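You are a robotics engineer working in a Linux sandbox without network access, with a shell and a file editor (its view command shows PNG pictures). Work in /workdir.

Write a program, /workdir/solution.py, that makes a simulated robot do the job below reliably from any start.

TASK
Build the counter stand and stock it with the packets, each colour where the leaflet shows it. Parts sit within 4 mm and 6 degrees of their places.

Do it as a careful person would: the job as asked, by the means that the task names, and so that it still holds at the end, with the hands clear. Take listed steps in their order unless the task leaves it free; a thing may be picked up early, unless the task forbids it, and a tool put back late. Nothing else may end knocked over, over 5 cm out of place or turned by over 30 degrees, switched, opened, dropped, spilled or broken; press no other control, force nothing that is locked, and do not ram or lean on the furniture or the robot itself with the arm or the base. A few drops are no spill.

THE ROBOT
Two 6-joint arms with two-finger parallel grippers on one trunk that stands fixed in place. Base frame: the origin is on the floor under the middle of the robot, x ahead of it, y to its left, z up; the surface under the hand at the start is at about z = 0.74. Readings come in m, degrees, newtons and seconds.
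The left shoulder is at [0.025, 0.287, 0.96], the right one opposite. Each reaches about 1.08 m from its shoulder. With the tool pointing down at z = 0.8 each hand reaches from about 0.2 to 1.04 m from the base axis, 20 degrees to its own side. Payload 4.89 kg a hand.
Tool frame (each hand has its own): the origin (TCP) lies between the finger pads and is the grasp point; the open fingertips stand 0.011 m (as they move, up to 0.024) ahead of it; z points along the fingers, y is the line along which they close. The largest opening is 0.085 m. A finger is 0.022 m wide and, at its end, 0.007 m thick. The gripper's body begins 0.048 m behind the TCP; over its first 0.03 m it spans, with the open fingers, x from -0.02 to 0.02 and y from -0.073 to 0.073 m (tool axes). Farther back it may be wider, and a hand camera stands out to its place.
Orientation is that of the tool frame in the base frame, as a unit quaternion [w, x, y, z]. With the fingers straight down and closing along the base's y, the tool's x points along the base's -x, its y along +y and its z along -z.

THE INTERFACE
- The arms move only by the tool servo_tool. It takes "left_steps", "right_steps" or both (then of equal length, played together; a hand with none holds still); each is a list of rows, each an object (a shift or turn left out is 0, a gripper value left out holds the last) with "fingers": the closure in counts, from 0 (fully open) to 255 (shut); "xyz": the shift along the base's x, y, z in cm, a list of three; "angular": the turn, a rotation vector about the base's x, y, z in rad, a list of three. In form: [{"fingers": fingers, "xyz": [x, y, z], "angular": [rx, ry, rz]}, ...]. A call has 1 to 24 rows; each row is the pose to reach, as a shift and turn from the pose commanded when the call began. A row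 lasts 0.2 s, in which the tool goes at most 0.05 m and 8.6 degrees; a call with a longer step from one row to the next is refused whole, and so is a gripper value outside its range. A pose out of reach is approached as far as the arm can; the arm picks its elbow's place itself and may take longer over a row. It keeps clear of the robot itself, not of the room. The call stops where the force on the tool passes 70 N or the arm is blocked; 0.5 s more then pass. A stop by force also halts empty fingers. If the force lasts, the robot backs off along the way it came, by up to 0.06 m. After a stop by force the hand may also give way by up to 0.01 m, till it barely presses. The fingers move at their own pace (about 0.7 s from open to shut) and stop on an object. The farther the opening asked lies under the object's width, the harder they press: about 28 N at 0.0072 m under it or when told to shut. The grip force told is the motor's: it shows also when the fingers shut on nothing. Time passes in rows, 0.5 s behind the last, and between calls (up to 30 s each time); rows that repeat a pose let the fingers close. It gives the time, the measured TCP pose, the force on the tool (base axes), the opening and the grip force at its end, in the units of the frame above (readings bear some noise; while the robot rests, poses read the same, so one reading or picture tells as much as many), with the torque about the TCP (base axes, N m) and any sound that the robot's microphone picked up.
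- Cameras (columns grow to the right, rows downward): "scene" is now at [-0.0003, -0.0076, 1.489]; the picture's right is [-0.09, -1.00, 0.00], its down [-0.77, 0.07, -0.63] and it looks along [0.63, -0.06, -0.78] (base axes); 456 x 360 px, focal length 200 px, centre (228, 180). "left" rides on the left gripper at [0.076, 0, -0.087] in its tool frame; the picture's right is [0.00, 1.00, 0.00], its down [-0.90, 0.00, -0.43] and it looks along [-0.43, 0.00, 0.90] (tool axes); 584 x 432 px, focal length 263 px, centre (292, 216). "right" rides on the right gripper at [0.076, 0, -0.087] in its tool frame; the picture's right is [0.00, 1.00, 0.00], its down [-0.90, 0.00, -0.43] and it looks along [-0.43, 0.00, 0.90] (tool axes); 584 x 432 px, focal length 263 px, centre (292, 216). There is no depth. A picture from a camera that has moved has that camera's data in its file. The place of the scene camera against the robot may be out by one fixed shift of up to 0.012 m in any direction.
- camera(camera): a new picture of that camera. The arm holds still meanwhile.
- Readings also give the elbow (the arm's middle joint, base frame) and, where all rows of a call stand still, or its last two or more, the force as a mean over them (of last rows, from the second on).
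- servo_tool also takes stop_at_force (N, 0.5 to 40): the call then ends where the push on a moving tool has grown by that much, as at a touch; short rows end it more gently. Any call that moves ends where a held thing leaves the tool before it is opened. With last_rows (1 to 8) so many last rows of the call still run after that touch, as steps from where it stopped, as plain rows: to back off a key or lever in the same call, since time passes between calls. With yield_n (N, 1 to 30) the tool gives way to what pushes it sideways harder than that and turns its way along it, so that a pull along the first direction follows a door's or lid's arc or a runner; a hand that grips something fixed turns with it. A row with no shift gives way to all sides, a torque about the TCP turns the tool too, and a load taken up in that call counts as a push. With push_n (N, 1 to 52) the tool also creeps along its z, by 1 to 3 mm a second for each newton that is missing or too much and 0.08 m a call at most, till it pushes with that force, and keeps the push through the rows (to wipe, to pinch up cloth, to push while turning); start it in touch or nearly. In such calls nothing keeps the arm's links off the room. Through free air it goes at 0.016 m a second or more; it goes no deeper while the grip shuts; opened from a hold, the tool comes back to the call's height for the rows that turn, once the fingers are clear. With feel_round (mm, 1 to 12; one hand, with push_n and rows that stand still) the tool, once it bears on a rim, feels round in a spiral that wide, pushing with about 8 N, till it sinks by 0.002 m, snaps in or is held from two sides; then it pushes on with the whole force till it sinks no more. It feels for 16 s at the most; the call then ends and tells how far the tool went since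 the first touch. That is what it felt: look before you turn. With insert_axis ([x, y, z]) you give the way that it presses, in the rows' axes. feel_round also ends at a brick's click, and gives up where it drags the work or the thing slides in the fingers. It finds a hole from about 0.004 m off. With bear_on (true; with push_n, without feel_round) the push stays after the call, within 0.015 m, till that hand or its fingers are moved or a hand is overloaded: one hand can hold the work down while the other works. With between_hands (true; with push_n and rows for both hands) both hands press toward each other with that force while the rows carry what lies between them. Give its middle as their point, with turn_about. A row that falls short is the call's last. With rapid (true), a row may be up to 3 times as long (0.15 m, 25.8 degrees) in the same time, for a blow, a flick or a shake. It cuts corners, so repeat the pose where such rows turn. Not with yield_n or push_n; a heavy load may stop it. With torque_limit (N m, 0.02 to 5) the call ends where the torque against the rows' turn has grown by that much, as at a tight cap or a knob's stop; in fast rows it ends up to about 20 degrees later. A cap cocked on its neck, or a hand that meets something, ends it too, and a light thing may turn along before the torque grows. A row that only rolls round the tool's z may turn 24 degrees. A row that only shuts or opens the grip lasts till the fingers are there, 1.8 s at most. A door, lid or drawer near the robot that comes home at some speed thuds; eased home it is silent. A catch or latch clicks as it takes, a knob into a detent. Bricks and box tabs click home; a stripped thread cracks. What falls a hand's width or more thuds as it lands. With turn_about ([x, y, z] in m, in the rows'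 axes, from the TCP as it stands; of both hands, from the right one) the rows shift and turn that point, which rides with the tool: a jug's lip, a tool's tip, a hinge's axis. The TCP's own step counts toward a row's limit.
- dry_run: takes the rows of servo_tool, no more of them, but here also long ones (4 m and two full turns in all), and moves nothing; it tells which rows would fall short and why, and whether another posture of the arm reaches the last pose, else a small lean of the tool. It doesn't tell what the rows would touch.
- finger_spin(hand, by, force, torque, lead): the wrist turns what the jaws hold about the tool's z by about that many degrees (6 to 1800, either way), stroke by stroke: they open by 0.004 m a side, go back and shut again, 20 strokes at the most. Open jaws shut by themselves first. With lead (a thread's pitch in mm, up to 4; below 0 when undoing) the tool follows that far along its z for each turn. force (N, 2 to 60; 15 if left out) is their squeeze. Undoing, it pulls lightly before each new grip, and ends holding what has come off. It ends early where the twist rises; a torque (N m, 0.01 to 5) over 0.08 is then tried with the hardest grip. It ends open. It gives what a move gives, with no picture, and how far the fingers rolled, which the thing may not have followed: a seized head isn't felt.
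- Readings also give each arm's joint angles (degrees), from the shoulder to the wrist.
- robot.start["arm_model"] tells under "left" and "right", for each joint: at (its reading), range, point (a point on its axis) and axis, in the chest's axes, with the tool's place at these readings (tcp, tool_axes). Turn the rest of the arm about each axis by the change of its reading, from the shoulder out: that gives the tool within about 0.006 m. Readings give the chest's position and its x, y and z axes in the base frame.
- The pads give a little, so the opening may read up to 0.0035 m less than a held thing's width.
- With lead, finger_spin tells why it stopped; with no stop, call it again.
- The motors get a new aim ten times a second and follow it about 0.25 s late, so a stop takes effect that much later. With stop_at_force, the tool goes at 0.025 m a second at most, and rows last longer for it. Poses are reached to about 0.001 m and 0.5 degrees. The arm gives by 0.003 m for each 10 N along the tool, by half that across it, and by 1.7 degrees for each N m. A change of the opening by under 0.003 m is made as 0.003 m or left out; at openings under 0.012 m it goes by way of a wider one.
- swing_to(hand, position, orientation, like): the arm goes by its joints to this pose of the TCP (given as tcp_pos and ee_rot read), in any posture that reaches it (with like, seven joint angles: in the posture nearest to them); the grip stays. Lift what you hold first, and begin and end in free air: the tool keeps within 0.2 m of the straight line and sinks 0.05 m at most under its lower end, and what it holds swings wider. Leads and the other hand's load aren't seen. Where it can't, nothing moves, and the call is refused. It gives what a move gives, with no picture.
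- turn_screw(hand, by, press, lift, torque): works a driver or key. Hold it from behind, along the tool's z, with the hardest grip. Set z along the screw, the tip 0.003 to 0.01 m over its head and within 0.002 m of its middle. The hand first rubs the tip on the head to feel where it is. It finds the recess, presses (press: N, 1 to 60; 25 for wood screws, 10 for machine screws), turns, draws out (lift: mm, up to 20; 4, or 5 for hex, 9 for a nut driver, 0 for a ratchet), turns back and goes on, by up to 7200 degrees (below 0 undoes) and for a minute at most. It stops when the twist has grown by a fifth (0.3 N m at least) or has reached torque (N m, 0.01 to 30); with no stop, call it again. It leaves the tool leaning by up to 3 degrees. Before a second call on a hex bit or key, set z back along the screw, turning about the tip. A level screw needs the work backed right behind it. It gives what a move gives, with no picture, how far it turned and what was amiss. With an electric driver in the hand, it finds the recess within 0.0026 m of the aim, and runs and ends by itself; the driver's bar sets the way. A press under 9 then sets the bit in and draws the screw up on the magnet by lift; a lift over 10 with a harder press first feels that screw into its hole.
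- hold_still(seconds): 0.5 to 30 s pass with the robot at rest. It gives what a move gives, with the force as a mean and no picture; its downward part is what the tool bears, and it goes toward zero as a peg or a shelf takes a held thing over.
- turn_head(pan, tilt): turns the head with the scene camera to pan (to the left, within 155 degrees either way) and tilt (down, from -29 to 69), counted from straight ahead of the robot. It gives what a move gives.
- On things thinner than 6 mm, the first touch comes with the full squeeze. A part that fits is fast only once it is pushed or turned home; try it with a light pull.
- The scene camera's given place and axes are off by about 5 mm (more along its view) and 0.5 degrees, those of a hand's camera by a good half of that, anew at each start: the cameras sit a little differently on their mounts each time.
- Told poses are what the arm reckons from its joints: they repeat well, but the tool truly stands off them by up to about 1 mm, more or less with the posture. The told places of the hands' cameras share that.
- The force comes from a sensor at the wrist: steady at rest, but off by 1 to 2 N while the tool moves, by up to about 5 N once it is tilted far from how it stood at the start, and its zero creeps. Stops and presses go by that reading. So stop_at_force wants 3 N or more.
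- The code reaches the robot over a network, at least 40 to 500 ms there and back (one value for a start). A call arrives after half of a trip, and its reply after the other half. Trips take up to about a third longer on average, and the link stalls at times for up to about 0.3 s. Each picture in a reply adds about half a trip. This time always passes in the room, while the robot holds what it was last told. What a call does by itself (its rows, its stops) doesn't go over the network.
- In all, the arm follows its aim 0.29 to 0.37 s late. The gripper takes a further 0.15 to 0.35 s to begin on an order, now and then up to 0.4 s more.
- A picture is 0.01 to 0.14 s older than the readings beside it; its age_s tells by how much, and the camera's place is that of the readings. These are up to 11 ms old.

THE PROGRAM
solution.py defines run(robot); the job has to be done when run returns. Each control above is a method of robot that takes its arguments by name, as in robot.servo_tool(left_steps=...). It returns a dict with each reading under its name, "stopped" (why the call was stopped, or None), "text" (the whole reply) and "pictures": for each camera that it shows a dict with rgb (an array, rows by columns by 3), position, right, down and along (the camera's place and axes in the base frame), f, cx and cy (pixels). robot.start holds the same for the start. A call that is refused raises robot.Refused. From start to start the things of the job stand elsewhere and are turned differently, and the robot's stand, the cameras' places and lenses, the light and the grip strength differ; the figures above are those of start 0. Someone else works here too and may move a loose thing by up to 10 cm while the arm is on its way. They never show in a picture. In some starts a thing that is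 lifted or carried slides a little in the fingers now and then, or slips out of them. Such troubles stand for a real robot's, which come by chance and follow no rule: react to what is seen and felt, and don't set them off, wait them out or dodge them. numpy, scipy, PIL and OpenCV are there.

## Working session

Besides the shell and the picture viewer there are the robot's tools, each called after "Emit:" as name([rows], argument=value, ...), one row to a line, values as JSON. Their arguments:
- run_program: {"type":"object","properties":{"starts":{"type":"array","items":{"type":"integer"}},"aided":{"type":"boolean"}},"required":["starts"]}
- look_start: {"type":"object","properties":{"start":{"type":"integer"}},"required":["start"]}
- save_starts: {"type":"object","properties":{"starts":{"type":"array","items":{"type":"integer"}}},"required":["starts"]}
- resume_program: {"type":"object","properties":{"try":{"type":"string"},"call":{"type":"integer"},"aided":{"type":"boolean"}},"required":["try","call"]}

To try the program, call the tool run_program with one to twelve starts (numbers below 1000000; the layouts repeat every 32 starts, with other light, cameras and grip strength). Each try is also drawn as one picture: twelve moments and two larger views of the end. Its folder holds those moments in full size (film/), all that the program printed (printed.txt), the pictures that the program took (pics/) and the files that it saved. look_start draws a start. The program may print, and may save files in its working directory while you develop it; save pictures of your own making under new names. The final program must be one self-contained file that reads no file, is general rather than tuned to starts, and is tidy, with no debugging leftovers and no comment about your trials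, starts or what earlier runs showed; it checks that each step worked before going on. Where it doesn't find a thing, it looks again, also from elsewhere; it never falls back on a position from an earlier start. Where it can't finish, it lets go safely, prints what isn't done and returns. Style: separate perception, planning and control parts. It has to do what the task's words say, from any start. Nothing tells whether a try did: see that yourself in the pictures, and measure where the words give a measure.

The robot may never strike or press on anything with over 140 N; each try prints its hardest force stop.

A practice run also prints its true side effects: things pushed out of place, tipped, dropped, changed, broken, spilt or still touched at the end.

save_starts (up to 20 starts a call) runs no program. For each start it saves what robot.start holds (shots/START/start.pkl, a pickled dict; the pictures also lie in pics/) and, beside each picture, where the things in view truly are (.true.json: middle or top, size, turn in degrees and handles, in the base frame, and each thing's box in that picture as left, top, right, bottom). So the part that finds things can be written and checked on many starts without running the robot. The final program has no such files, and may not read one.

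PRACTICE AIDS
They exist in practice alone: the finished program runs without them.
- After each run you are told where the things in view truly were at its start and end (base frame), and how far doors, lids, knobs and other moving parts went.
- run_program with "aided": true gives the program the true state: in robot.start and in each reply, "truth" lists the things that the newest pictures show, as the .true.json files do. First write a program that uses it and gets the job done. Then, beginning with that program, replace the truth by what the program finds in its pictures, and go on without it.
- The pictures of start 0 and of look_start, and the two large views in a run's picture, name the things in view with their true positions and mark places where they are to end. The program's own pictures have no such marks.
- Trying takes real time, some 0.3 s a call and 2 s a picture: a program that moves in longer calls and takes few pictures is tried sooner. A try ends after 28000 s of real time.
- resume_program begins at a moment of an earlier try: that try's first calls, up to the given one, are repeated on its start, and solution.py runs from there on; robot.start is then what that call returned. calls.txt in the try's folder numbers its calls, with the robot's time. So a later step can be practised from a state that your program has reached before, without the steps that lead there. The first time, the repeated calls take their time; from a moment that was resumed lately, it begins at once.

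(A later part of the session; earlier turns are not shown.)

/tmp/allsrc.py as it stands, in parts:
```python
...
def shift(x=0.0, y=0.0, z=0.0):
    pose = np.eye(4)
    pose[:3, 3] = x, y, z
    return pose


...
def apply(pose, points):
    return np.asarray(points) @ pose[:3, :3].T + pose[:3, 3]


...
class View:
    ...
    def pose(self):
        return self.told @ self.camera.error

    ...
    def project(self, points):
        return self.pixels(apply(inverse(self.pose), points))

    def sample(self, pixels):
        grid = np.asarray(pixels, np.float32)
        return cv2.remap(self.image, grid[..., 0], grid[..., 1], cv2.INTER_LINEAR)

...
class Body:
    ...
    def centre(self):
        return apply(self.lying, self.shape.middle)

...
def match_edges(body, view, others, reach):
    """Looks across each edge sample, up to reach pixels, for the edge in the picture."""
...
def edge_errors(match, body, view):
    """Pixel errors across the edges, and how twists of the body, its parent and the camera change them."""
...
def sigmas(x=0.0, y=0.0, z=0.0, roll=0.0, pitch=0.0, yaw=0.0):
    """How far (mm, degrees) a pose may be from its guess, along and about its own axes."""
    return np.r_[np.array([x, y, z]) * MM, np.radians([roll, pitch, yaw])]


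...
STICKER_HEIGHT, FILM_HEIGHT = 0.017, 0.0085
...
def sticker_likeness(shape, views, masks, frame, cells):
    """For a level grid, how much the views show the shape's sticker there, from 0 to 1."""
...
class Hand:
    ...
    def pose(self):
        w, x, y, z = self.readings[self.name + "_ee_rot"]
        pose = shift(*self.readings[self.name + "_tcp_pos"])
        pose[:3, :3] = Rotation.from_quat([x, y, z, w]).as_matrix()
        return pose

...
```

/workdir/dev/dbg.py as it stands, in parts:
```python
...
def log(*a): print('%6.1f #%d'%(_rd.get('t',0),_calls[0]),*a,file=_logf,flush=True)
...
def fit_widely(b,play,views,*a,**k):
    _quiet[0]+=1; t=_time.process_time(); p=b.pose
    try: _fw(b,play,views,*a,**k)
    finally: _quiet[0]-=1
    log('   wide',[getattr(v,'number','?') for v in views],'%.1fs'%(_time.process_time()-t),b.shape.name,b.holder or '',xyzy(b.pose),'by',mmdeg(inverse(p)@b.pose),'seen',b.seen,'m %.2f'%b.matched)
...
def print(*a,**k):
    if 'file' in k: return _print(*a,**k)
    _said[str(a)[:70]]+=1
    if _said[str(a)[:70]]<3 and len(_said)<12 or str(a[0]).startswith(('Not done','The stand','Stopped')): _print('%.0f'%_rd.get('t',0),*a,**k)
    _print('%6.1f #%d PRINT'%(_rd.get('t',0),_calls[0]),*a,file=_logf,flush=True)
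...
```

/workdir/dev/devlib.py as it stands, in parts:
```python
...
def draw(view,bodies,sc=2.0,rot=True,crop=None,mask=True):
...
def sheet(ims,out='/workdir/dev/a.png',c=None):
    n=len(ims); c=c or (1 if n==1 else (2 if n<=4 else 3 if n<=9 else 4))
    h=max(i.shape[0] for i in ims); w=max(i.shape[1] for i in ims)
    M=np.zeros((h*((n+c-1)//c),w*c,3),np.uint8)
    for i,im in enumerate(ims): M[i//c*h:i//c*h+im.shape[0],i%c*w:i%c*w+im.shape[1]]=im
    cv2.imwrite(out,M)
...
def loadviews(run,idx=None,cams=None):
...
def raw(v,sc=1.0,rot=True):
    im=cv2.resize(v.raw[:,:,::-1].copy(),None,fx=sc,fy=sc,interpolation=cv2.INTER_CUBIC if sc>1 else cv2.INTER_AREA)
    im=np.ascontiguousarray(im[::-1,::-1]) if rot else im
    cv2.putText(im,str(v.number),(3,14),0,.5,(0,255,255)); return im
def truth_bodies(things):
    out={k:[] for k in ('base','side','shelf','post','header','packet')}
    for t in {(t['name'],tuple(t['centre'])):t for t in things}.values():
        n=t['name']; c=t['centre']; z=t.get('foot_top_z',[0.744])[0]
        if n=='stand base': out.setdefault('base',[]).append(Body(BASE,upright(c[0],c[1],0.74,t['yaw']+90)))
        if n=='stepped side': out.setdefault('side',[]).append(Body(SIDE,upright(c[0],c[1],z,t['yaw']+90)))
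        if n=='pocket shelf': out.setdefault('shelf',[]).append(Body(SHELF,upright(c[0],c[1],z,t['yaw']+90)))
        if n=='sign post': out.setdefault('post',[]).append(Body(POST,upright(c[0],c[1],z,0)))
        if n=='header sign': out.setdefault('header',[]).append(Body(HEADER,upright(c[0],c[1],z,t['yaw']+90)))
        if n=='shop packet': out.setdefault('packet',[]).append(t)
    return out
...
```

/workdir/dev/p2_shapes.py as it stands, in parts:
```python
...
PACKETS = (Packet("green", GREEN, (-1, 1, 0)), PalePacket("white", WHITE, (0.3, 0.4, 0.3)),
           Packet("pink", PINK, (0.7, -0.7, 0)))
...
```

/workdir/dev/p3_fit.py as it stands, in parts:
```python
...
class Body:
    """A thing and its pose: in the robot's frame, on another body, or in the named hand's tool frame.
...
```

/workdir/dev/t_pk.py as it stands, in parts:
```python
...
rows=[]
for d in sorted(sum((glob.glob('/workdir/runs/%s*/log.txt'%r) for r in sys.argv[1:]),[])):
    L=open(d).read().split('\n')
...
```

```bash
cd /workdir/dev; grep -n 'wide.*white packet  (64' /workdir/runs/031_start405/log.txt | cut -c1-170 | head -24; python3 - <<'E'
exec(open('/workdir/dev/devlib.py').read())
V,c=loadviews('031:405',[128,129,150,151,152,153])
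b=Body(PACKETS[1],shift(.6475,-.4143,.7444))
ims=[draw(V[i],[b],3,crop=(b.centre,60),mask=False) for i in (128,129,150,151)]
ims+=[draw(V[i],[],3,crop=(b.centre,60),mask=False) for i in (128,129,150,151)]
sheet(ims,c=4)
E
grep -n -A48 '^class Packet' p2_shapes.py; grep -n -A50 '^def match_edges' p3_fit.py
```

```text
618: 609.0 #253    wide [90, 91] 0.3s white packet  (647.2 -499.2 745.0 yaw 0.0 lean 0.0) by [-0.78 -2.24 -1.66  0.   -0.    0.  ] seen 208 m 0.57
619: 609.0 #253    wide [90, 91] 0.3s white packet  (647.7 -498.5 745.2 yaw 0.0 lean 4.7) by [-0.27 -1.46 -1.52  4.26 -1.95  0.  ] seen 208 m 0.63
680: 643.9 #266    wide [96, 97] 0.3s white packet  (646.6 -499.9 746.0 yaw -0.0 lean 0.0) by [-2.27 -3.59  2.78  0.   -0.    0.  ] seen 208 m 0.65
681: 643.9 #266    wide [96, 97] 0.3s white packet  (647.7 -499.8 745.6 yaw 0.2 lean 2.9) by [-1.23 -3.45  2.32  0.85 -2.82  0.25] seen 208 m 0.64
927: 845.6 #364    wide [128, 129] 0.3s white packet  (647.2 -414.6 744.9 yaw 0.0 lean 0.0) by [-0.81 -1.6  -1.83  0.   -0.    0.  ] seen 208 m 0.52
928: 845.6 #364    wide [128, 129] 0.3s white packet  (647.1 -413.8 744.5 yaw 0.0 lean 4.1) by [-0.93 -0.82 -2.18  4.07 -0.09  0.  ] seen 208 m 0.58
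989: 880.6 #377    wide [134, 135] 0.3s white packet  (647.5 -414.4 744.6 yaw 0.0 lean 0.0) by [ 0.42 -1.66 -0.54  0.    0.    0.  ] seen 208 m 0.50
990: 880.6 #377    wide [134, 135] 0.3s white packet  (647.2 -413.6 744.4 yaw 0.0 lean 4.5) by [ 0.14 -0.78 -0.67  4.47  0.3   0.  ] seen 208 m 0.54
1075: 969.3 #409    wide [150, 151] 0.3s white packet  (647.5 -414.3 744.4 yaw 0.0 lean 0.0) by [-0.53 -0.84 -1.44  0.   -0.    0.  ] seen 208 m 0.50
1076: 969.3 #409    wide [150, 151] 0.3s white packet  (647.6 -413.7 744.2 yaw -0.0 lean 4.6) by [-0.49 -0.14 -1.6   4.56 -0.31  0.  ] seen 208 m 0.57
1192:1069.4 #444    wide [164, 165] 0.3s white packet  (647.3 -414.4 744.7 yaw 0.0 lean 0.0) by [-0.38 -2.58 -0.6   0.   -0.    0.  ] seen 208 m 0.58
1193:1069.4 #444    wide [164, 165] 0.3s white packet  (647.3 -413.5 744.4 yaw 0.0 lean 4.4) by [-0.45 -1.69 -0.87  4.36  0.01 -0.  ] seen 208 m 0.63
1276:1154.5 #474    wide [179, 180] 0.3s white packet  (646.8 -414.3 745.0 yaw 0.0 lean 0.0) by [ 0.51 -2.93 -0.59  0.    0.    0.  ] seen 208 m 0.60
1277:1154.5 #474    wide [179, 180] 0.3s white packet  (646.8 -413.4 744.7 yaw 0.0 lean 4.7) by [ 0.52 -2.02 -0.93  4.63  0.51  0.  ] seen 208 m 0.64
1360:1210.8 #496    wide [189, 190] 0.3s white packet  (647.6 -414.4 743.8 yaw 0.0 lean 0.0) by [-0.54 -1.03  0.84  0.   -0.    0.  ] seen 208 m 0.59
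1361:1210.8 #496    wide [189, 190] 0.3s white packet  (647.5 -413.5 743.9 yaw 0.0 lean 4.9) by [-0.69 -0.09  0.9   4.89 -0.13  0.  ] seen 208 m 0.62
1444:1296.4 #526    wide [204, 205] 0.3s white packet  (647.7 -414.5 743.9 yaw 0.0 lean 0.0) by [-0.63 -1.03  1.77  0.   -0.    0.  ] seen 208 m 0.52
1445:1296.4 #526    wide [204, 205] 0.3s white packet  (647.7 -413.6 743.9 yaw 0.0 lean 5.4) by [-0.69 -0.09  1.78  5.35 -0.54  0.  ] seen 208 m 0.56
1502:1355.2 #549    wide [214, 215] 0.3s white packet  (647.1 -329.5 745.2 yaw 0.0 lean 0.0) by [ 1.11 -2.55 -1.47  0.    0.    0.  ] seen 208 m 0.63
1503:1355.2 #549    wide [214, 215] 0.3s white packet  (647.1 -329.0 744.9 yaw 0.0 lean 3.3) by [ 1.12 -2.   -1.77  3.27 -0.08  0.  ] seen 208 m 0.64
2201:2187.3 #830    wide [304, 305] 0.3s white packet  (647.8 -414.1 744.2 yaw 0.0 lean 0.0) by [-0.2  -2.16 -0.28  0.   -0.    0.  ] seen 208 m 0.50
2202:2187.3 #830    wide [304, 305] 0.3s white packet  (647.7 -413.3 744.2 yaw 0.0 lean 4.8) by [-0.26 -1.38 -0.28  4.83 -0.25  0.  ] seen 208 m 0.58
2283:2283.9 #861    wide [319, 320] 0.3s white packet  (647.9 -414.1 744.3 yaw 0.0 lean 0.0) by [-0.55 -2.59 -0.94  0.   -0.    0.  ] seen 208 m 0.50
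2284:2283.9 #861    wide [319, 320] 0.3s white packet  (647.8 -413.4 744.2 yaw 0.0 lean 4.8) by [-0.71 -1.85 -1.01  4.84 -0.13  0.  ] seen 208 m 0.54
149:class Packet(Shape):
150-    """A ring biscuit in clear film, with a round sticker that is brighter than the rest in that mix."""
151-
152-    def __init__(self, colour, tint, mix):
153-        self.mix = np.array(mix)
154-        super().__init__(f"{colour} packet", tint, rings=[(0, 0, 17, 13, 1)], light=lambda _: self.mix, period=90,
155-                         film=[block(-30, 30, -29, 29, 6.5, 10.5), block(-15, 15, -15, 15, 0, 17)])
156-
157-
158-class PalePacket(Packet):
159-    """Its sticker may look lighter or darker than the biscuit, or the same; so the biscuit's outline counts too."""
160-
161-    def edges(self, eye, up):
162-        _, tangents, _, rays = self.creases.transpose(1, 0, 2)
163-        hubs = 0.0108 * rays + 0.0085 * UP
164-        sight = unit(eye - hubs)
165-        outward = unit(rays * sight[:, 2:] - UP * dot(rays, sight)[:, None]) * np.sign(eye[2])
166-        outline = hubs + 0.0082 * outward, np.cross(sight, outward), outward
167-        return [np.concatenate(column) for column in zip(super().edges(eye, up), outline)]
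168-
169-    def edge_strength(self, points, colours):
170-        return 0.5 * np.linalg.norm(colours[:, :-2] - colours[:, 2:], axis=2)
171-
172-
173-def pocket_row(x, bottom, floor, top):
174-    walls = block(x - 37, x + 37, -107, 107, bottom, top)
175-    return walls, [block(x - 33, x + 33, y - 33, y + 33, floor, top) for y in (-70, 0, 70)]
176-
177-
178-def base_shape():
179-    walls, pockets = pocket_row(-94, 12, 13, 24)
180-    slots = [block(-27.55, 73.55, y - 3.55, y + 3.55, 0, 12.6) for y in (-117, 117)]
181-    return Shape("base", WOOD, [block(-135, 135, -133, 133, 0, 12.6), walls], pockets + slots,
182-                 rods=[(119.6, y, 12, 13, 41.5) for y in (-85, 85)],
183-                 rings=[(119.6, y, 41.5, r, s) for y in (-85, 85) for r, s in ((12, 1), (6.6, -1))],
184-                 light=lambda p: np.where((p[:, 2:] > 0.014) & (p[:, :1] < 0), CREAM_LIGHT, WOOD_LIGHT))
185-
186-
187-def shelf_shape():
188-    walls, pockets = pocket_row(0, 0, 5, 15)
189-    ears = [block(-20, 20, 107 * s, 127 * s, 0, 12) for s in (-1, 1)]
190-    slots = [block(-10.8, 10.8, 113.2 * s, 120.8 * s, 0, 12) for s in (-1, 1)]
191-    return Shape("shelf", CREAM, [walls] + ears, pockets + slots,
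192-                 light=lambda _: CREAM_LIGHT, period=180)
193-
194-
195-BASE, SHELF = base_shape(), shelf_shape()
196-BASE_RIMS = Shape("rims", solids=[block(-135, 135, 116 * s, 134 * s, 0, 13) for s in (-1, 1)])
197-SIDE = Shape("side", CRIMSON, [block(-50, 50, -3, 3, 0, 11), block(-76, 2, -3, 3, 11, 46),
233:def match_edges(body, view, others, reach):
234-    """Looks across each edge sample, up to reach pixels, for the edge in the picture."""
235-    points, pixels, normals = visible_edges(body, view, others)
236-    if not len(points):
237-        return None
238-    offsets = np.arange(-reach - 1.5, reach + 1.51, 0.5)
239-    colours = view.sample(pixels[:, None, :] + offsets[None, :, None] * normals[:, None, :])
240-    fall = body.shape.edge_strength(points, colours)
241-    before, here, after = fall[:, :-2], fall[:, 1:-1], fall[:, 2:]
242-    places = offsets[2:-2]
243-    merit = np.where((here >= before) & (here > after), here, 0) / (1 + (places / reach) ** 2)
244-    best = merit.argmax(1)
245-    rows = np.arange(len(points))
246-    a, b, c = before[rows, best], here[rows, best], after[rows, best]
247-    place = places[best] + 0.25 * (c - a) / np.maximum(2 * b - a - c, 1e-3)
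248-    strength = np.where(merit[rows, best] > 0, b, 0)
249-    weights = np.clip((strength - 2.5) / 8.0, 0, 1)
250-    return EdgeMatch(points, normals, pixels + np.clip(place, -reach, reach)[:, None] * normals, weights)
251-
252-
253-def edge_errors(match, body, view):
254-    """Pixel errors across the edges, and how twists of the body, its parent and the camera change them."""
255-    to_camera = inverse(view.pose) @ body.pose_with(view.tools)
256-    local = apply(to_camera, match.points)
257-    errors = ((view.pixels(local) - match.targets) * match.normals).sum(1)
258-    depth = np.maximum(local[:, 2:], 0.01)
259-    slope = view.focal / depth * np.c_[match.normals, -(match.normals * local[:, :2]).sum(1) / depth[:, 0]]
260-    own = slope @ to_camera[:3, :3]
261-    above = own @ body.pose[:3, :3].T
262-    return errors, {body: np.c_[own, np.cross(match.points, own)],
263-                    body.parent: np.c_[above, np.cross(apply(body.pose, match.points), above)],
264-                    view.camera: -np.c_[slope, np.cross(local, slope)]}
265-
266-
267-def sigmas(x=0.0, y=0.0, z=0.0, roll=0.0, pitch=0.0, yaw=0.0):
268-    """How far (mm, degrees) a pose may be from its guess, along and about its own axes."""
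269-    return np.r_[np.array([x, y, z]) * MM, np.radians([roll, pitch, yaw])]
270-
271-
272-ROUGH = sigmas(2.5, 2.5, 2.5, 0.4, 0.4, 0.4)
273-STEADY = sigmas(0.4, 0.4, 0.4, 0.08, 0.08, 0.08)
274-SCATTER = np.random.default_rng(0).normal(size=(40, 6))
275-
276-
277-def fit(freedoms, views, others=(), reaches=(7, 5, 3, 2, 2), cameras=(), sway=STEADY, anchor=None):
278-    """Fits the poses of bodies, and the errors of cameras, to the edges in the views.
279-
280-    freedoms maps each body to its sigmas; sway is how far the told pose of each view but the
281-    anchor may be out. Each body is left with the count of its samples in view and the share
282-    of them that met an edge.
283-    """
```

View /workdir/dev/a.png

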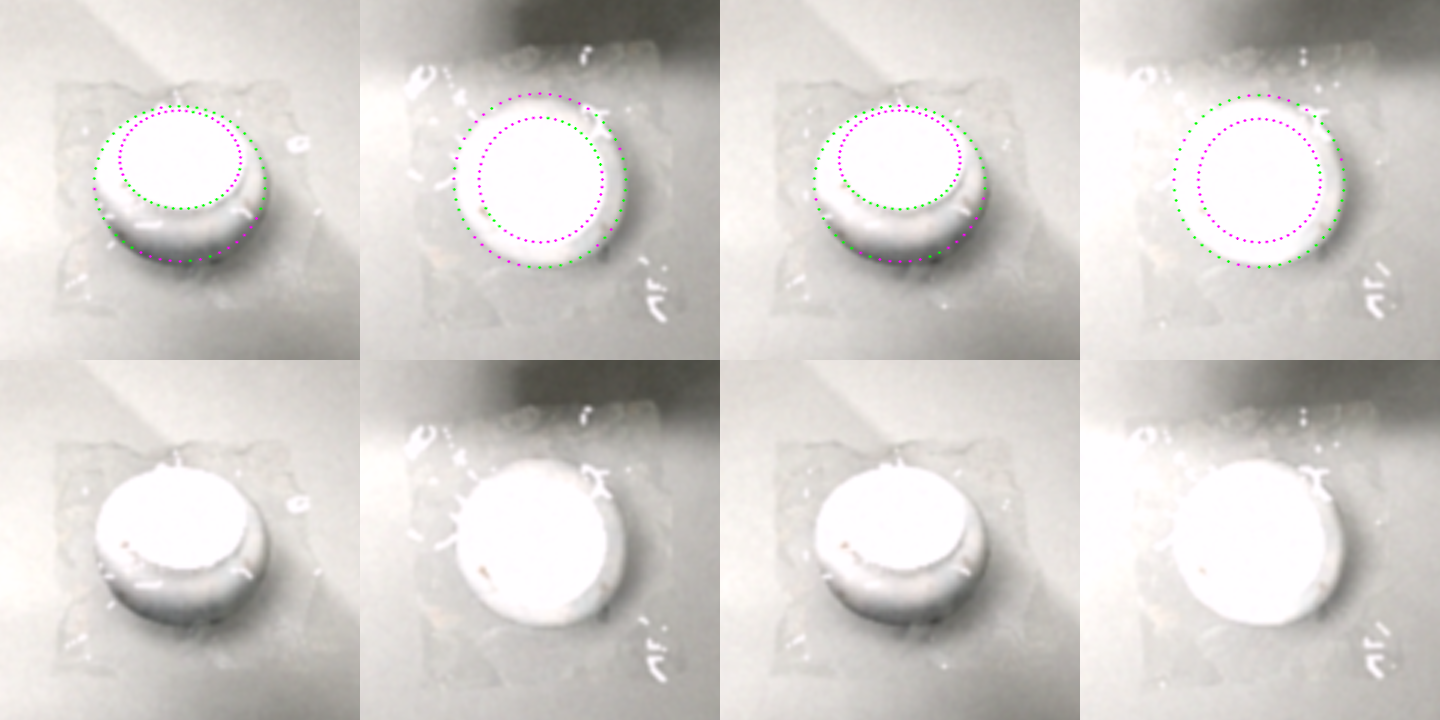

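```bash
cd /workdir/dev; cat > t_ex.py <<'E'
exec(open('/workdir/dev/devlib.py').read())
import re
rows=[]
for d in sorted(sum((glob.glob('/workdir/runs/%s*/log.txt'%p) for p in sys.argv[1:]),[])):
    run=d.split('/')[3].replace('_start',':'); L=open(d).read().split('\n')
    for i,l in enumerate(L):
        m=re.search(r"find (\w+) packet \[(\d+), (\d+)\] \['\((\S+) (\S+) (\S+) ",l)
        if not m or m[1]!='white': continue
        try: V,_=loadviews(run,[int(m[2]),int(m[3])])
        except Exception: continue
        vs=list(V.values()); sh=PACKETS[1]
        b=Body(sh,shift(*[float(m[k])/1000 for k in (4,5,6)]))
        fit_widely(b,sigmas(2,2,2),vs,(),reaches=(5,4,3,2))
        T=[t for v in vs for t in v.truth or [] if t['name']=='shop packet']
        err=min([np.linalg.norm(b.centre-t['centre']) for t in T] or [1])*1000
        n=good=0
        for v in vs:
            mm=match_edges(b,v,[b],2)
            if mm is None: continue
            e,_=edge_errors(mm,b,v); px=v.project(apply(b.pose,mm.points))
            g=v.sample(px[:,None,:]+np.array([-1.5,0,1.5])[None,:,None]*mm.normals[:,None,:])[...,1].min(1)
            ok=(np.abs(e)<1.2)&(mm.weights>.15); use=ok|(g<245); n+=use.sum(); good+=ok.sum()
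        corner=b.centre[:2]-.03; lk=sticker_likeness(sh,vs,[v.free for v in vs],shift(*corner,b.pose[2,3]+STICKER_HEIGHT),(31,31))[12:19,12:19].max()
        rows.append((err>8,round(b.matched,2),round(good/max(n,1),2),int(n),round(float(lk),2),round(err,1),run,m[2]))
R=sorted(rows)
print(len(R)); 
for r in [r for r in R if not r[0]][:22]: print(*r)
print('lowest likeness',sorted(r[4] for r in R if not r[0])[:12]); print('lowest new',sorted(r[2] for r in R if not r[0])[:12])
for r in [r for r in R if r[0]][::-1][:30]: print(*r)
E
timeout 570 python3 t_ex.py 031 026 025 024 023
```

```text
73
False 0.48 0.7 142 0.75 1.3 031:405 304
False 0.49 0.67 138 0.75 0.8 031:405 329
False 0.49 0.7 148 0.8 1.3 031:405 319
False 0.49 0.73 138 0.71 0.8 031:405 150
False 0.5 0.68 139 0.75 1.4 031:405 385
False 0.51 0.68 152 0.79 0.7 031:405 134
False 0.51 0.74 143 0.77 1.2 031:405 355
False 0.52 0.76 143 0.77 1.0 031:405 204
False 0.53 0.68 165 0.81 0.6 031:405 128
False 0.56 0.64 157 0.81 1.2 031:405 345
False 0.57 0.66 173 0.82 1.0 031:405 90
False 0.57 0.74 167 0.86 0.7 031:405 164
False 0.58 0.7 171 0.85 0.9 031:405 179
False 0.59 0.67 166 0.84 1.1 031:405 189
False 0.59 0.71 179 0.86 1.2 031:405 371
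False 0.63 0.78 163 0.88 0.9 031:405 214
False 0.65 0.7 188 0.91 1.5 031:405 401
False 0.66 0.69 180 0.83 1.6 031:405 96
False 0.67 0.63 208 0.94 1.1 026:136 146
False 0.67 0.69 208 0.94 1.2 026:146 122
False 0.68 0.72 208 0.94 1.4 031:401 142
False 0.69 0.68 208 0.92 0.9 026:156 138
lowest likeness [0.71, 0.75, 0.75, 0.75, 0.77, 0.77, 0.79, 0.8, 0.81, 0.81, 0.82, 0.83]
lowest new [np.float64(0.63), np.float64(0.64), np.float64(0.66), np.float64(0.67), np.float64(0.67), np.float64(0.68), np.float64(0.68), np.float64(0.68), np.float64(0.68), np.float64(0.68), np.float64(0.69), np.float64(0.69)]
True 0.45 0.51 193 0.39 73.4 031:405 387
True 0.43 0.47 190 0.58 36.8 031:405 321
True 0.42 0.46 177 0.47 36.2 031:405 375
True 0.42 0.45 185 0.55 37.7 031:405 347
True 0.4 0.51 167 0.57 36.6 031:405 373
True 0.4 0.48 174 0.52 36.5 031:405 357
True 0.34 0.37 198 0.33 34.5 031:405 181
True 0.33 0.53 124 0.34 53.3 031:405 208
True 0.33 0.36 196 0.57 44.9 031:405 155
True 0.31 0.41 154 0.5 34.2 031:405 136
True 0.31 0.35 194 0.59 41.2 031:405 158
True 0.26 0.25 208 0.37 48.4 031:405 152
True 0.25 0.27 185 0.3 123.7 031:405 191
True 0.23 0.53 86 0.42 127.7 031:405 166
True 0.18 0.23 148 0.27 126.6 031:405 206
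```

```bash
cd /workdir/dev; cat > t_pm.py <<'E'
import re,glob,sys,collections,numpy as np
acc=collections.defaultdict(list)
for d in sorted(sum((glob.glob('/workdir/runs/%s*/log.txt'%r) for r in sys.argv[1:]),[])):
    L=open(d).read().split('\n'); stage=None; run=d.split('/')[3]
    for i,l in enumerate(L):
        m=re.search(r'#\d+ ([A-Z_]{4,})',l)
        if m and m[1] in ('TAKE','LINE_UP','LEAVE','EXAMINE','CHECK_STAND','SEEK','DRAG'): stage=m[1]
        m=re.search(r'^ *(\S+) #\d+        (\w+) packet (\w*) .* seen (\d+) m (\S+)',l)
        if m and stage in ('TAKE','LINE_UP','LEAVE') and int(m[4])>20:
            last=' by ' not in L[i+1]
            if stage=='LINE_UP' and m[3] or stage!='LINE_UP' and last: acc[stage,m[2]].append((float(m[5]),run[-7:],m[1]))
        if 'STAND' in l and 'packet' in l:
            for c,n,q in re.findall(r'(\w+) packet at the \w+ \w+ (\d+)/(\S+)',l): acc['STAND',c].append((float(q),run[-7:],n))
for k,v in sorted(acc.items()): print(k,len(v),'median %.2f'%np.median([x[0] for x in v]),*['%.2f:%s:%s'%x for x in sorted(v)[:5]])
E
python3 t_pm.py 031 026 025; awk '$1+0>1740 && $1+0<1777' /workdir/runs/031_start405/log.txt | cut -c1-200 | tail -22 | head -18
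```

```text
('LEAVE', 'green') 39 median 1.00 0.91:tart405:731.7 0.94:tart146:805.0 0.94:tart401:621.0 0.97:tart401:851.8 0.98:tart146:570.3
('LEAVE', 'pink') 39 median 1.00 1.00:tart136:521.3 1.00:tart136:660.2 1.00:tart136:742.6 1.00:tart139:458.0 1.00:tart139:598.4
('LEAVE', 'white') 39 median 0.88 0.72:tart405:685.1 0.80:tart156:766.2 0.81:tart149:723.3 0.82:tart401:736.1 0.82:tart402:654.4
('LINE_UP', 'green') 82 median 0.99 0.61:tart402:775.0 0.63:tart146:796.4 0.64:tart402:777.9 0.74:tart405:2135.6 0.78:tart146:561.4
('LINE_UP', 'pink') 78 median 1.00 0.41:tart149:495.9 0.69:tart401:681.7 0.70:tart401:690.2 0.80:tart400:739.4 0.85:tart407:817.9
('LINE_UP', 'white') 86 median 0.77 0.54:tart403:618.7 0.57:tart401:802.3 0.58:tart146:664.3 0.63:tart401:570.7 0.63:tart407:786.0
('STAND', 'green') 50 median 1.00 0.31:tart405:208 0.99:tart146:208 1.00:tart136:208 1.00:tart136:208 1.00:tart136:208
('STAND', 'pink') 51 median 1.00 0.96:tart405:208 0.96:tart405:208 0.97:tart405:208 0.97:tart405:208 0.97:tart405:208
('STAND', 'white') 47 median 0.79 0.27:tart405:401 0.37:tart405:416 0.42:tart405:416 0.43:tart405:327 0.44:tart405:311
('TAKE', 'green') 40 median 1.00 0.44:tart405:1776.4 0.69:tart149:566.6 0.98:tart146:543.7 0.98:tart401:593.8 0.98:tart402:517.1
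('TAKE', 'pink') 39 median 1.00 0.62:tart400:716.7 0.98:tart401:673.9 1.00:tart136:495.5 1.00:tart136:638.3 1.00:tart136:715.2
('TAKE', 'white') 43 median 0.75 0.58:tart139:606.0 0.63:tart136:534.1 0.63:tart404:686.8 0.64:tart156:820.9 0.65:tart405:2745.2
1741.7 #659   R 7 f 0  (765.3 -170.4 968.1 yaw 0.0 lean 16.9) d [-0.17  0.24  0.41] F [-0.6 -0.5 -0.2] w 84.7 g 0.1
1741.7 #660    view 243 right
1741.7 #660    find green packet [242, 243] ['(716.8 -171.6 842.3 yaw 0.0 lean 0.0)']
1741.7 #660    wide [242, 243] 0.0s green packet  (717.5 -170.5 840.3 yaw -0.1 lean 0.0) by [ 0.72  1.15 -1.96 -0.    0.    0.  ] seen 104 m 1.00
1741.7 #660    wide [242, 243] 0.0s green packet  (717.4 -171.2 840.3 yaw -0.1 lean 2.8) by [ 0.58  0.42 -2.06 -2.73  0.64  0.  ] seen 104 m 1.00
1741.7 #660    film yaw 42.0
1741.7 #660 RELAY green packet green packet at the back right
1741.7 #660 TAKE 
1776.4 #661   R 13 f 45  (714.9 -173.0 902.4 yaw 41.9 lean 11.9) d [0.2  0.04 0.49] F [ 1.2 -0.7  1.1] w 70.0 g 0.1
1776.4 #662    view 244 right
1776.4 #662    fit [244] 0.0s
1776.4 #662        green packet  (713.2 -173.1 848.3 yaw 41.9 lean 0.0) by [-4.96  0.9  -0.01  0.   -0.    0.  ] seen 52 m 0.44
1776.4 #662   !! take Setback('the green packet is not where it was')
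1776.4 #662   !! relay Setback('the green packet is not where it was')
1776.4 #662   !! fetch Setback('the green packet is not where it was')
1776.4 #662   !! fill Setback('the green packet is not where it was')
1776.4 #662 PRINT green packet at the back right: the green packet is not where it was
1776.4 #662 RECOVER
```

```bash
cd /workdir/dev; grep -n 'STAND' /workdir/runs/031_start405/log.txt | grep -v CHECK | sed -E 's/(side|shelf|post|header) [^;]*;//g; s/packet at the//g' | cut -c1-520; python3 - <<'E'
exec(open('/workdir/dev/devlib.py').read())
import os
n=max(int(os.path.basename(f)[1:4]) for f in glob.glob('/workdir/runs/031_start405/v*.pkl'))
V,c=loadviews('031:405',[154,242,243,244,n-2,n])
sheet([raw(v,0.9) for v in V.values()],c=3)
E
```

```text
1492:1345.5 #545    STAND right  left  lower  upper  right  left   pink  front right 208/1.00 [-0.9, 2.2, 1.4, 0.0, 0.0, -0.0]; white  middle right 401/0.27 [0.8, -2.0, 4.3, -0.0, -0.0, 0.0]; green  back right 208/0.31 [5.6, 5.1, 5.8, 0.0, 0.0, -0.0]; green  front centre 208/1.00 [0.3, -2.0, 1.8, 0.0, 0.0, -0.0]; pink  middle centre 208/0.96 [0.3, 4.0, 0.3, -0.0, 0.0, -0.0];
1756:1734.5 #656    STAND right  left  lower  upper  right  left   pink  front right 208/1.00 [-0.8, 2.2, 1.6, 0.0, 0.0, 0.0]; white  middle right 416/0.37 [-0.1, 2.4, 7.5, -0.0, -0.0, 0.0]; green  back right 208/1.00 [3.2, 10.2, 9.7, -0.0, 0.0, 0.0]; green  front centre 208/1.00 [0.4, -2.0, 1.9, 0.0, 0.0, -0.0]; pink  middle centre 208/0.97 [0.5, 3.9, 0.3, -0.0, 0.0, -0.0];
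1855:1900.4 #705    STAND right  left  upper  right  left   pink  front right 208/1.00 [-0.7, 2.2, 1.6, 0.0, 0.0, 0.0]; white  middle right 416/0.42 [0.7, 5.3, 8.3, -0.0, -0.0, 0.0]; green  front centre 208/1.00 [0.5, -2.0, 2.0, 0.0, 0.0, -0.0]; pink  middle centre 208/0.97 [0.4, 4.1, 0.4, 0.0, 0.0, -0.0];
2670:2617.9 #987    STAND right  left  upper  right  left   pink  front right 208/0.99 [-0.9, 2.3, 2.1, 0.0, 0.0, 0.0]; white  middle right 327/0.43 [0.5, 3.0, 2.8, 0.0, -0.0, 0.0]; green  front centre 208/1.00 [0.3, -1.9, 2.0, 0.0, 0.0, -0.0]; pink  middle centre 208/0.97 [-0.0, 0.6, 0.6, 0.0, -0.0, 0.0]; green  back right 208/1.00 [2.8, 1.4, 1.2, 0.5, 0.1, -39.8]; pink  front left 208/0.98 [2.6, -1.2, 1.4, 0.0, 0.0, 0.0]; white  middle left 311/0.44 [-2.3, 2.8, 1.4, -0.0, 0.0, -0.0]; green  back left 208/1.00 [-3
2886:2807.3 #1061    STAND right  left  upper  right  left   pink  front right 208/1.00 [-0.8, 2.2, 1.7, 0.0, 0.0, 0.0]; white  middle right 321/0.46 [-0.6, 2.4, 2.1, 0.0, -0.0, 0.0]; green  front centre 208/1.00 [0.4, -2.0, 1.8, 0.0, 0.0, -0.0]; pink  middle centre 208/0.96 [0.1, 0.4, 0.6, 0.0, -0.0, 0.0]; green  back right 208/1.00 [2.6, 1.4, 0.8, 0.5, 0.1, -39.8]; pink  front left 208/0.97 [2.5, -1.2, 1.3, 0.0, -0.0, 0.0]; white  middle left 314/0.49 [-2.5, 2.3, 1.5, -0.0, -0.0, -0.0]; green  back left 208/1.00 
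2920:2846.4 #1075    STAND right  left  upper  right  left   pink  front right 208/1.00 [-0.9, 2.3, 1.8, 0.0, 0.0, 0.0]; white  middle right 330/0.48 [-0.5, 2.4, 2.0, 0.0, -0.0, 0.0]; green  front centre 208/1.00 [0.4, -1.9, 1.9, 0.0, 0.0, -0.0]; pink  middle centre 208/0.97 [0.1, 0.4, 0.5, 0.0, -0.0, 0.0]; green  back right 208/1.00 [2.6, 1.4, 1.0, 0.5, 0.1, -39.8]; pink  front left 208/0.99 [2.5, -1.2, 1.5, 0.0, -0.0, 0.0]; white  middle left 325/0.49 [-2.6, 2.4, 1.6, 0.0, -0.0, -0.0]; green  back left 208/1.00 [
```

View /workdir/dev/a.png

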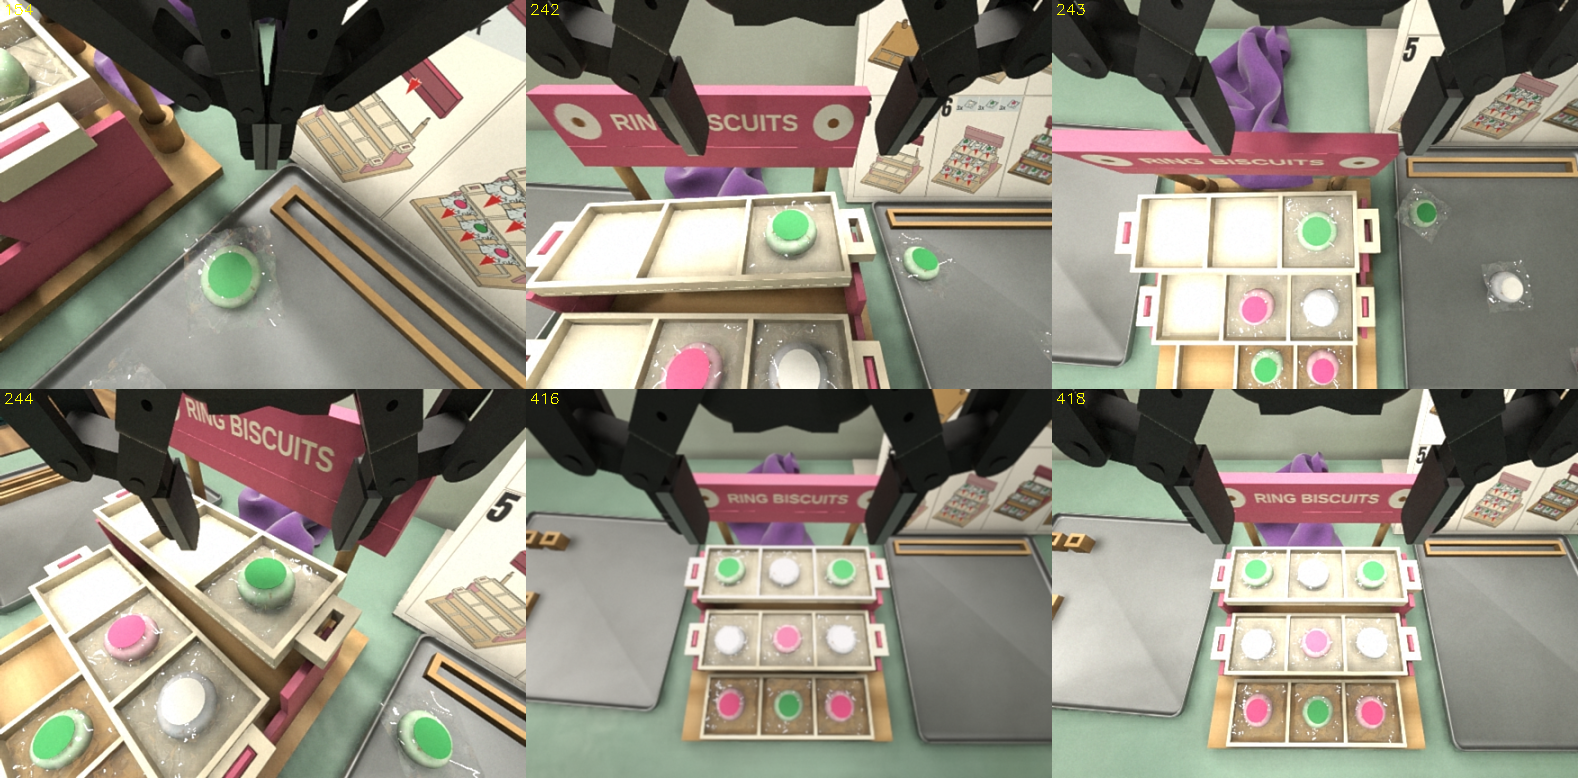

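```bash
cd /workdir/dev; wc -l p[0-9]_*.py dbg.py e0.py e_drop.py e_post.py; cat mk.sh; cat sub.py; cat p4_packets.py
```

```text
    93 p1_geometry.py
   282 p2_shapes.py
   371 p3_fit.py
   219 p4_find.py
   121 p4_packets.py
    81 p5_kin.py
   237 p6_plan.py
   104 p7_hand.py
   212 p8_crew.py
   192 p9_a_survey.py
   491 p9_b_handle.py
    97 dbg.py
     1 e0.py
    27 e_drop.py
    28 e_post.py
  2556 total
#!/bin/bash
# mk.sh [experiment]: builds solution.py, with the hooks and an experiment if given
cd /workdir/dev
if [ -n "$1" ]; then cat p[0-9]_*.py dbg.py "$@" > ../solution.py; else cat p[0-9]_*.py > ../solution.py; fi
python3 -c "import ast;ast.parse(open('/workdir/solution.py').read())"
def sub(f,*pairs):
    s=open('/workdir/dev/'+f).read()
    for a,b in zip(pairs[::2],pairs[1::2]):
        assert s.count(a)==1,(f,a,s.count(a)); s=s.replace(a,b)
    open('/workdir/dev/'+f,'w').write(s)
def between(f,a,b,new):
    s=open('/workdir/dev/'+f).read(); i=s.index(a); j=s.index(b,i) if b else len(s); open('/workdir/dev/'+f,'w').write(s[:i]+new+s[j:])


# =====================================================================================
# Perception, third part: the packets and the leaflet.
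# =====================================================================================

STICKER_HEIGHT, FILM_HEIGHT = 0.017, 0.0085


def band_mean(image, inner, outer, quarter=None):
    """At each cell, the mean over a ring around it, or over a quarter of that; radii are in cells."""
    span = np.arange(-int(outer), int(outer) + 1)
    places = span[:, None] + 1j * span[None, :]
    kernel = (np.abs(places) >= inner) & (np.abs(places) <= outer)
    if quarter is not None:
        kernel &= np.abs(np.angle(places * 1j ** quarter)) <= np.pi / 4
    return cv2.filter2D(image.astype(np.float32), -1, (kernel / kernel.sum()).astype(np.float32))


def sticker_likeness(shape, views, masks, frame, cells):
    """For a level grid, how much the views show the shape's sticker there, from 0 to 1."""
    total, count = 0, 0
    for view, mask in zip(views, masks):
        flat, shown = view.flattened(view.image, frame, cells, CELL, mask)
        mix = flat @ shape.mix
        beside = np.sort([band_mean(mix, 7.5, 11, quarter) for quarter in range(4)], axis=0)[2:].mean(0)
        contrast = np.maximum(band_mean(mix, 0, 5.5) - beside, 0)
        contrast = contrast / np.hypot(contrast, 25)
        whole = band_mean(shown, 0, 8) > 0.97
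        total = total + whole * contrast * band_mean(shape.tint(flat), 0, 5.5) ** 2
        count = count + whole
    return total / np.maximum(count, 1)


def find_packets(shape, views, floors, area, known=(), covers=()):
    """The likely packets of the shape, other than the known ones, at one of these heights; the best first."""
    masks = [view.free_of(covers) for view in views]
    corner = area[0] - 0.025
    cells = np.ceil((area[1] + 0.025 - corner) / CELL).astype(int)
    likeness = np.array([sticker_likeness(shape, views, masks, shift(*corner, floor + STICKER_HEIGHT), cells)
                         for floor in floors])
    likeness *= np.pad(np.ones(cells - 20), 10)
    peaks = np.argwhere((likeness == maximum_filter(likeness, 25)) & (likeness > 0.25))
    found = []
    for peak in sorted(peaks, key=lambda cell: -likeness[tuple(cell)]):
        body = Body(shape, shift(*(corner + CELL * peak[1:]), floors[peak[0]]))
        if all(np.linalg.norm(body.centre - other.centre) > 0.028 for other in (*known, *found)):
            found.append(body)
    return found


def fit_packet(body, views):
    """Fits a packet as lying level, unless a tilt suits the views clearly better."""
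    tilted = Body(body.shape, body.pose)
    for one, play in ((body, sigmas(2, 2, 2)), (tilted, sigmas(3, 3, 3, 15, 15))):
        fit_widely(one, play, views, (), reaches=(5, 4, 3, 2))
    if lean_of(tilted.pose) > 10 and tilted.matched > body.matched + 0.05:
        body.pose, body.matched = tilted.pose, tilted.matched


def blurred(image, sigma):
    return cv2.GaussianBlur(image, (0, 0), sigma)


def on_straight_edges(image):
    """Where the image changes much more one way than the other."""
    down, across = np.gradient(blurred(image, 0.5))
    a, b, c = (blurred(square, 6) for square in (down * down, down * across, across * across))
    return np.hypot(a - c, 2 * b) > 0.66 * (a + c)


def film_yaw(body, views):
    """How far the packet's clear film is turned against the body's pose, within a quarter turn.

    Creases and glints roughen the picture inside the film's square; outside, it is smooth but for rims.
    """
    step, half = 0.0005, 110
    frame = body.lying @ shift(-half * step, -half * step, FILM_HEIGHT)
    span = (np.arange(2 * half + 1) - half) * step
    places = span[:, None] + 1j * span[None, :]
    yaws = np.arange(-45, 45)
    scores = np.zeros(len(yaws))
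    for view in views:
        grey, shown = view.flattened(np.log(view.image.mean(2) + 20), frame, places.shape, step)
        detail = blurred(grey, 1.2) - blurred(grey, 2.4)
        shown &= (np.abs(places) > 0.024) & ~on_straight_edges(detail)
        if shown.mean() < 0.1:
            continue
        rough = np.abs(detail[shown])
        rough = np.minimum(rough / max(np.median(rough), 1e-6), 4)
        for index, yaw in enumerate(yaws):
            turned = places[shown] * np.exp(-1j * np.radians(yaw))
            out = np.maximum(np.abs(turned.real), np.abs(turned.imag)) - 0.030
            weights = np.tanh(-out / MM) * np.exp(-(out / 0.006) ** 2)
            scores[index] += weights @ (rough - 1.5) / np.abs(weights).sum()
    return float(yaws[scores.argmax()])


LEAFLET_FACE = turn("y", -90) @ turn("z", -90)
PANEL_PITCH = np.array([0.0232, 0.0266])


def read_panel(view, leaflet):
    """The packet shapes that the leaflet's view from above shows, in rows from the front, or None.

    That view is the one place where a lattice of three by three spots holds three of each colour.
    """
    step = 0.001
    flat, shown = view.flattened(view.image, leaflet.pose @ LEAFLET_FACE @ shift(0, -0.02), (270, 200), step)
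    redness = hues(flat)[0]
    spots = (band_mean(redness, 0, 3) - 0.5 * band_mean(redness, 7, 9)) * (band_mean(shown, 0, 9) > 0.97)
    best, rows = 0.15, None
    for scale in np.arange(0.88, 1.13, 0.03):
        offsets = np.round(np.array(list(product((-1, 0, 1), repeat=2)))[:, ::-1] * PANEL_PITCH * scale / step)
        nine = np.stack([np.roll(spots, -offset.astype(int), (0, 1))[32:-32, 32:-32] for offset in offsets], -1)
        ranked = np.sort(nine, axis=-1)
        margins = np.minimum(ranked[..., 3] - ranked[..., 2], ranked[..., 6] - ranked[..., 5])
        if margins.max() > best:
            best, values = margins.max(), nine.reshape(-1, 9)[margins.argmax()]
            rows = [[PACKETS[rank // 3] for rank in row] for row in values.argsort().argsort().reshape(3, 3)]
    return rows
```

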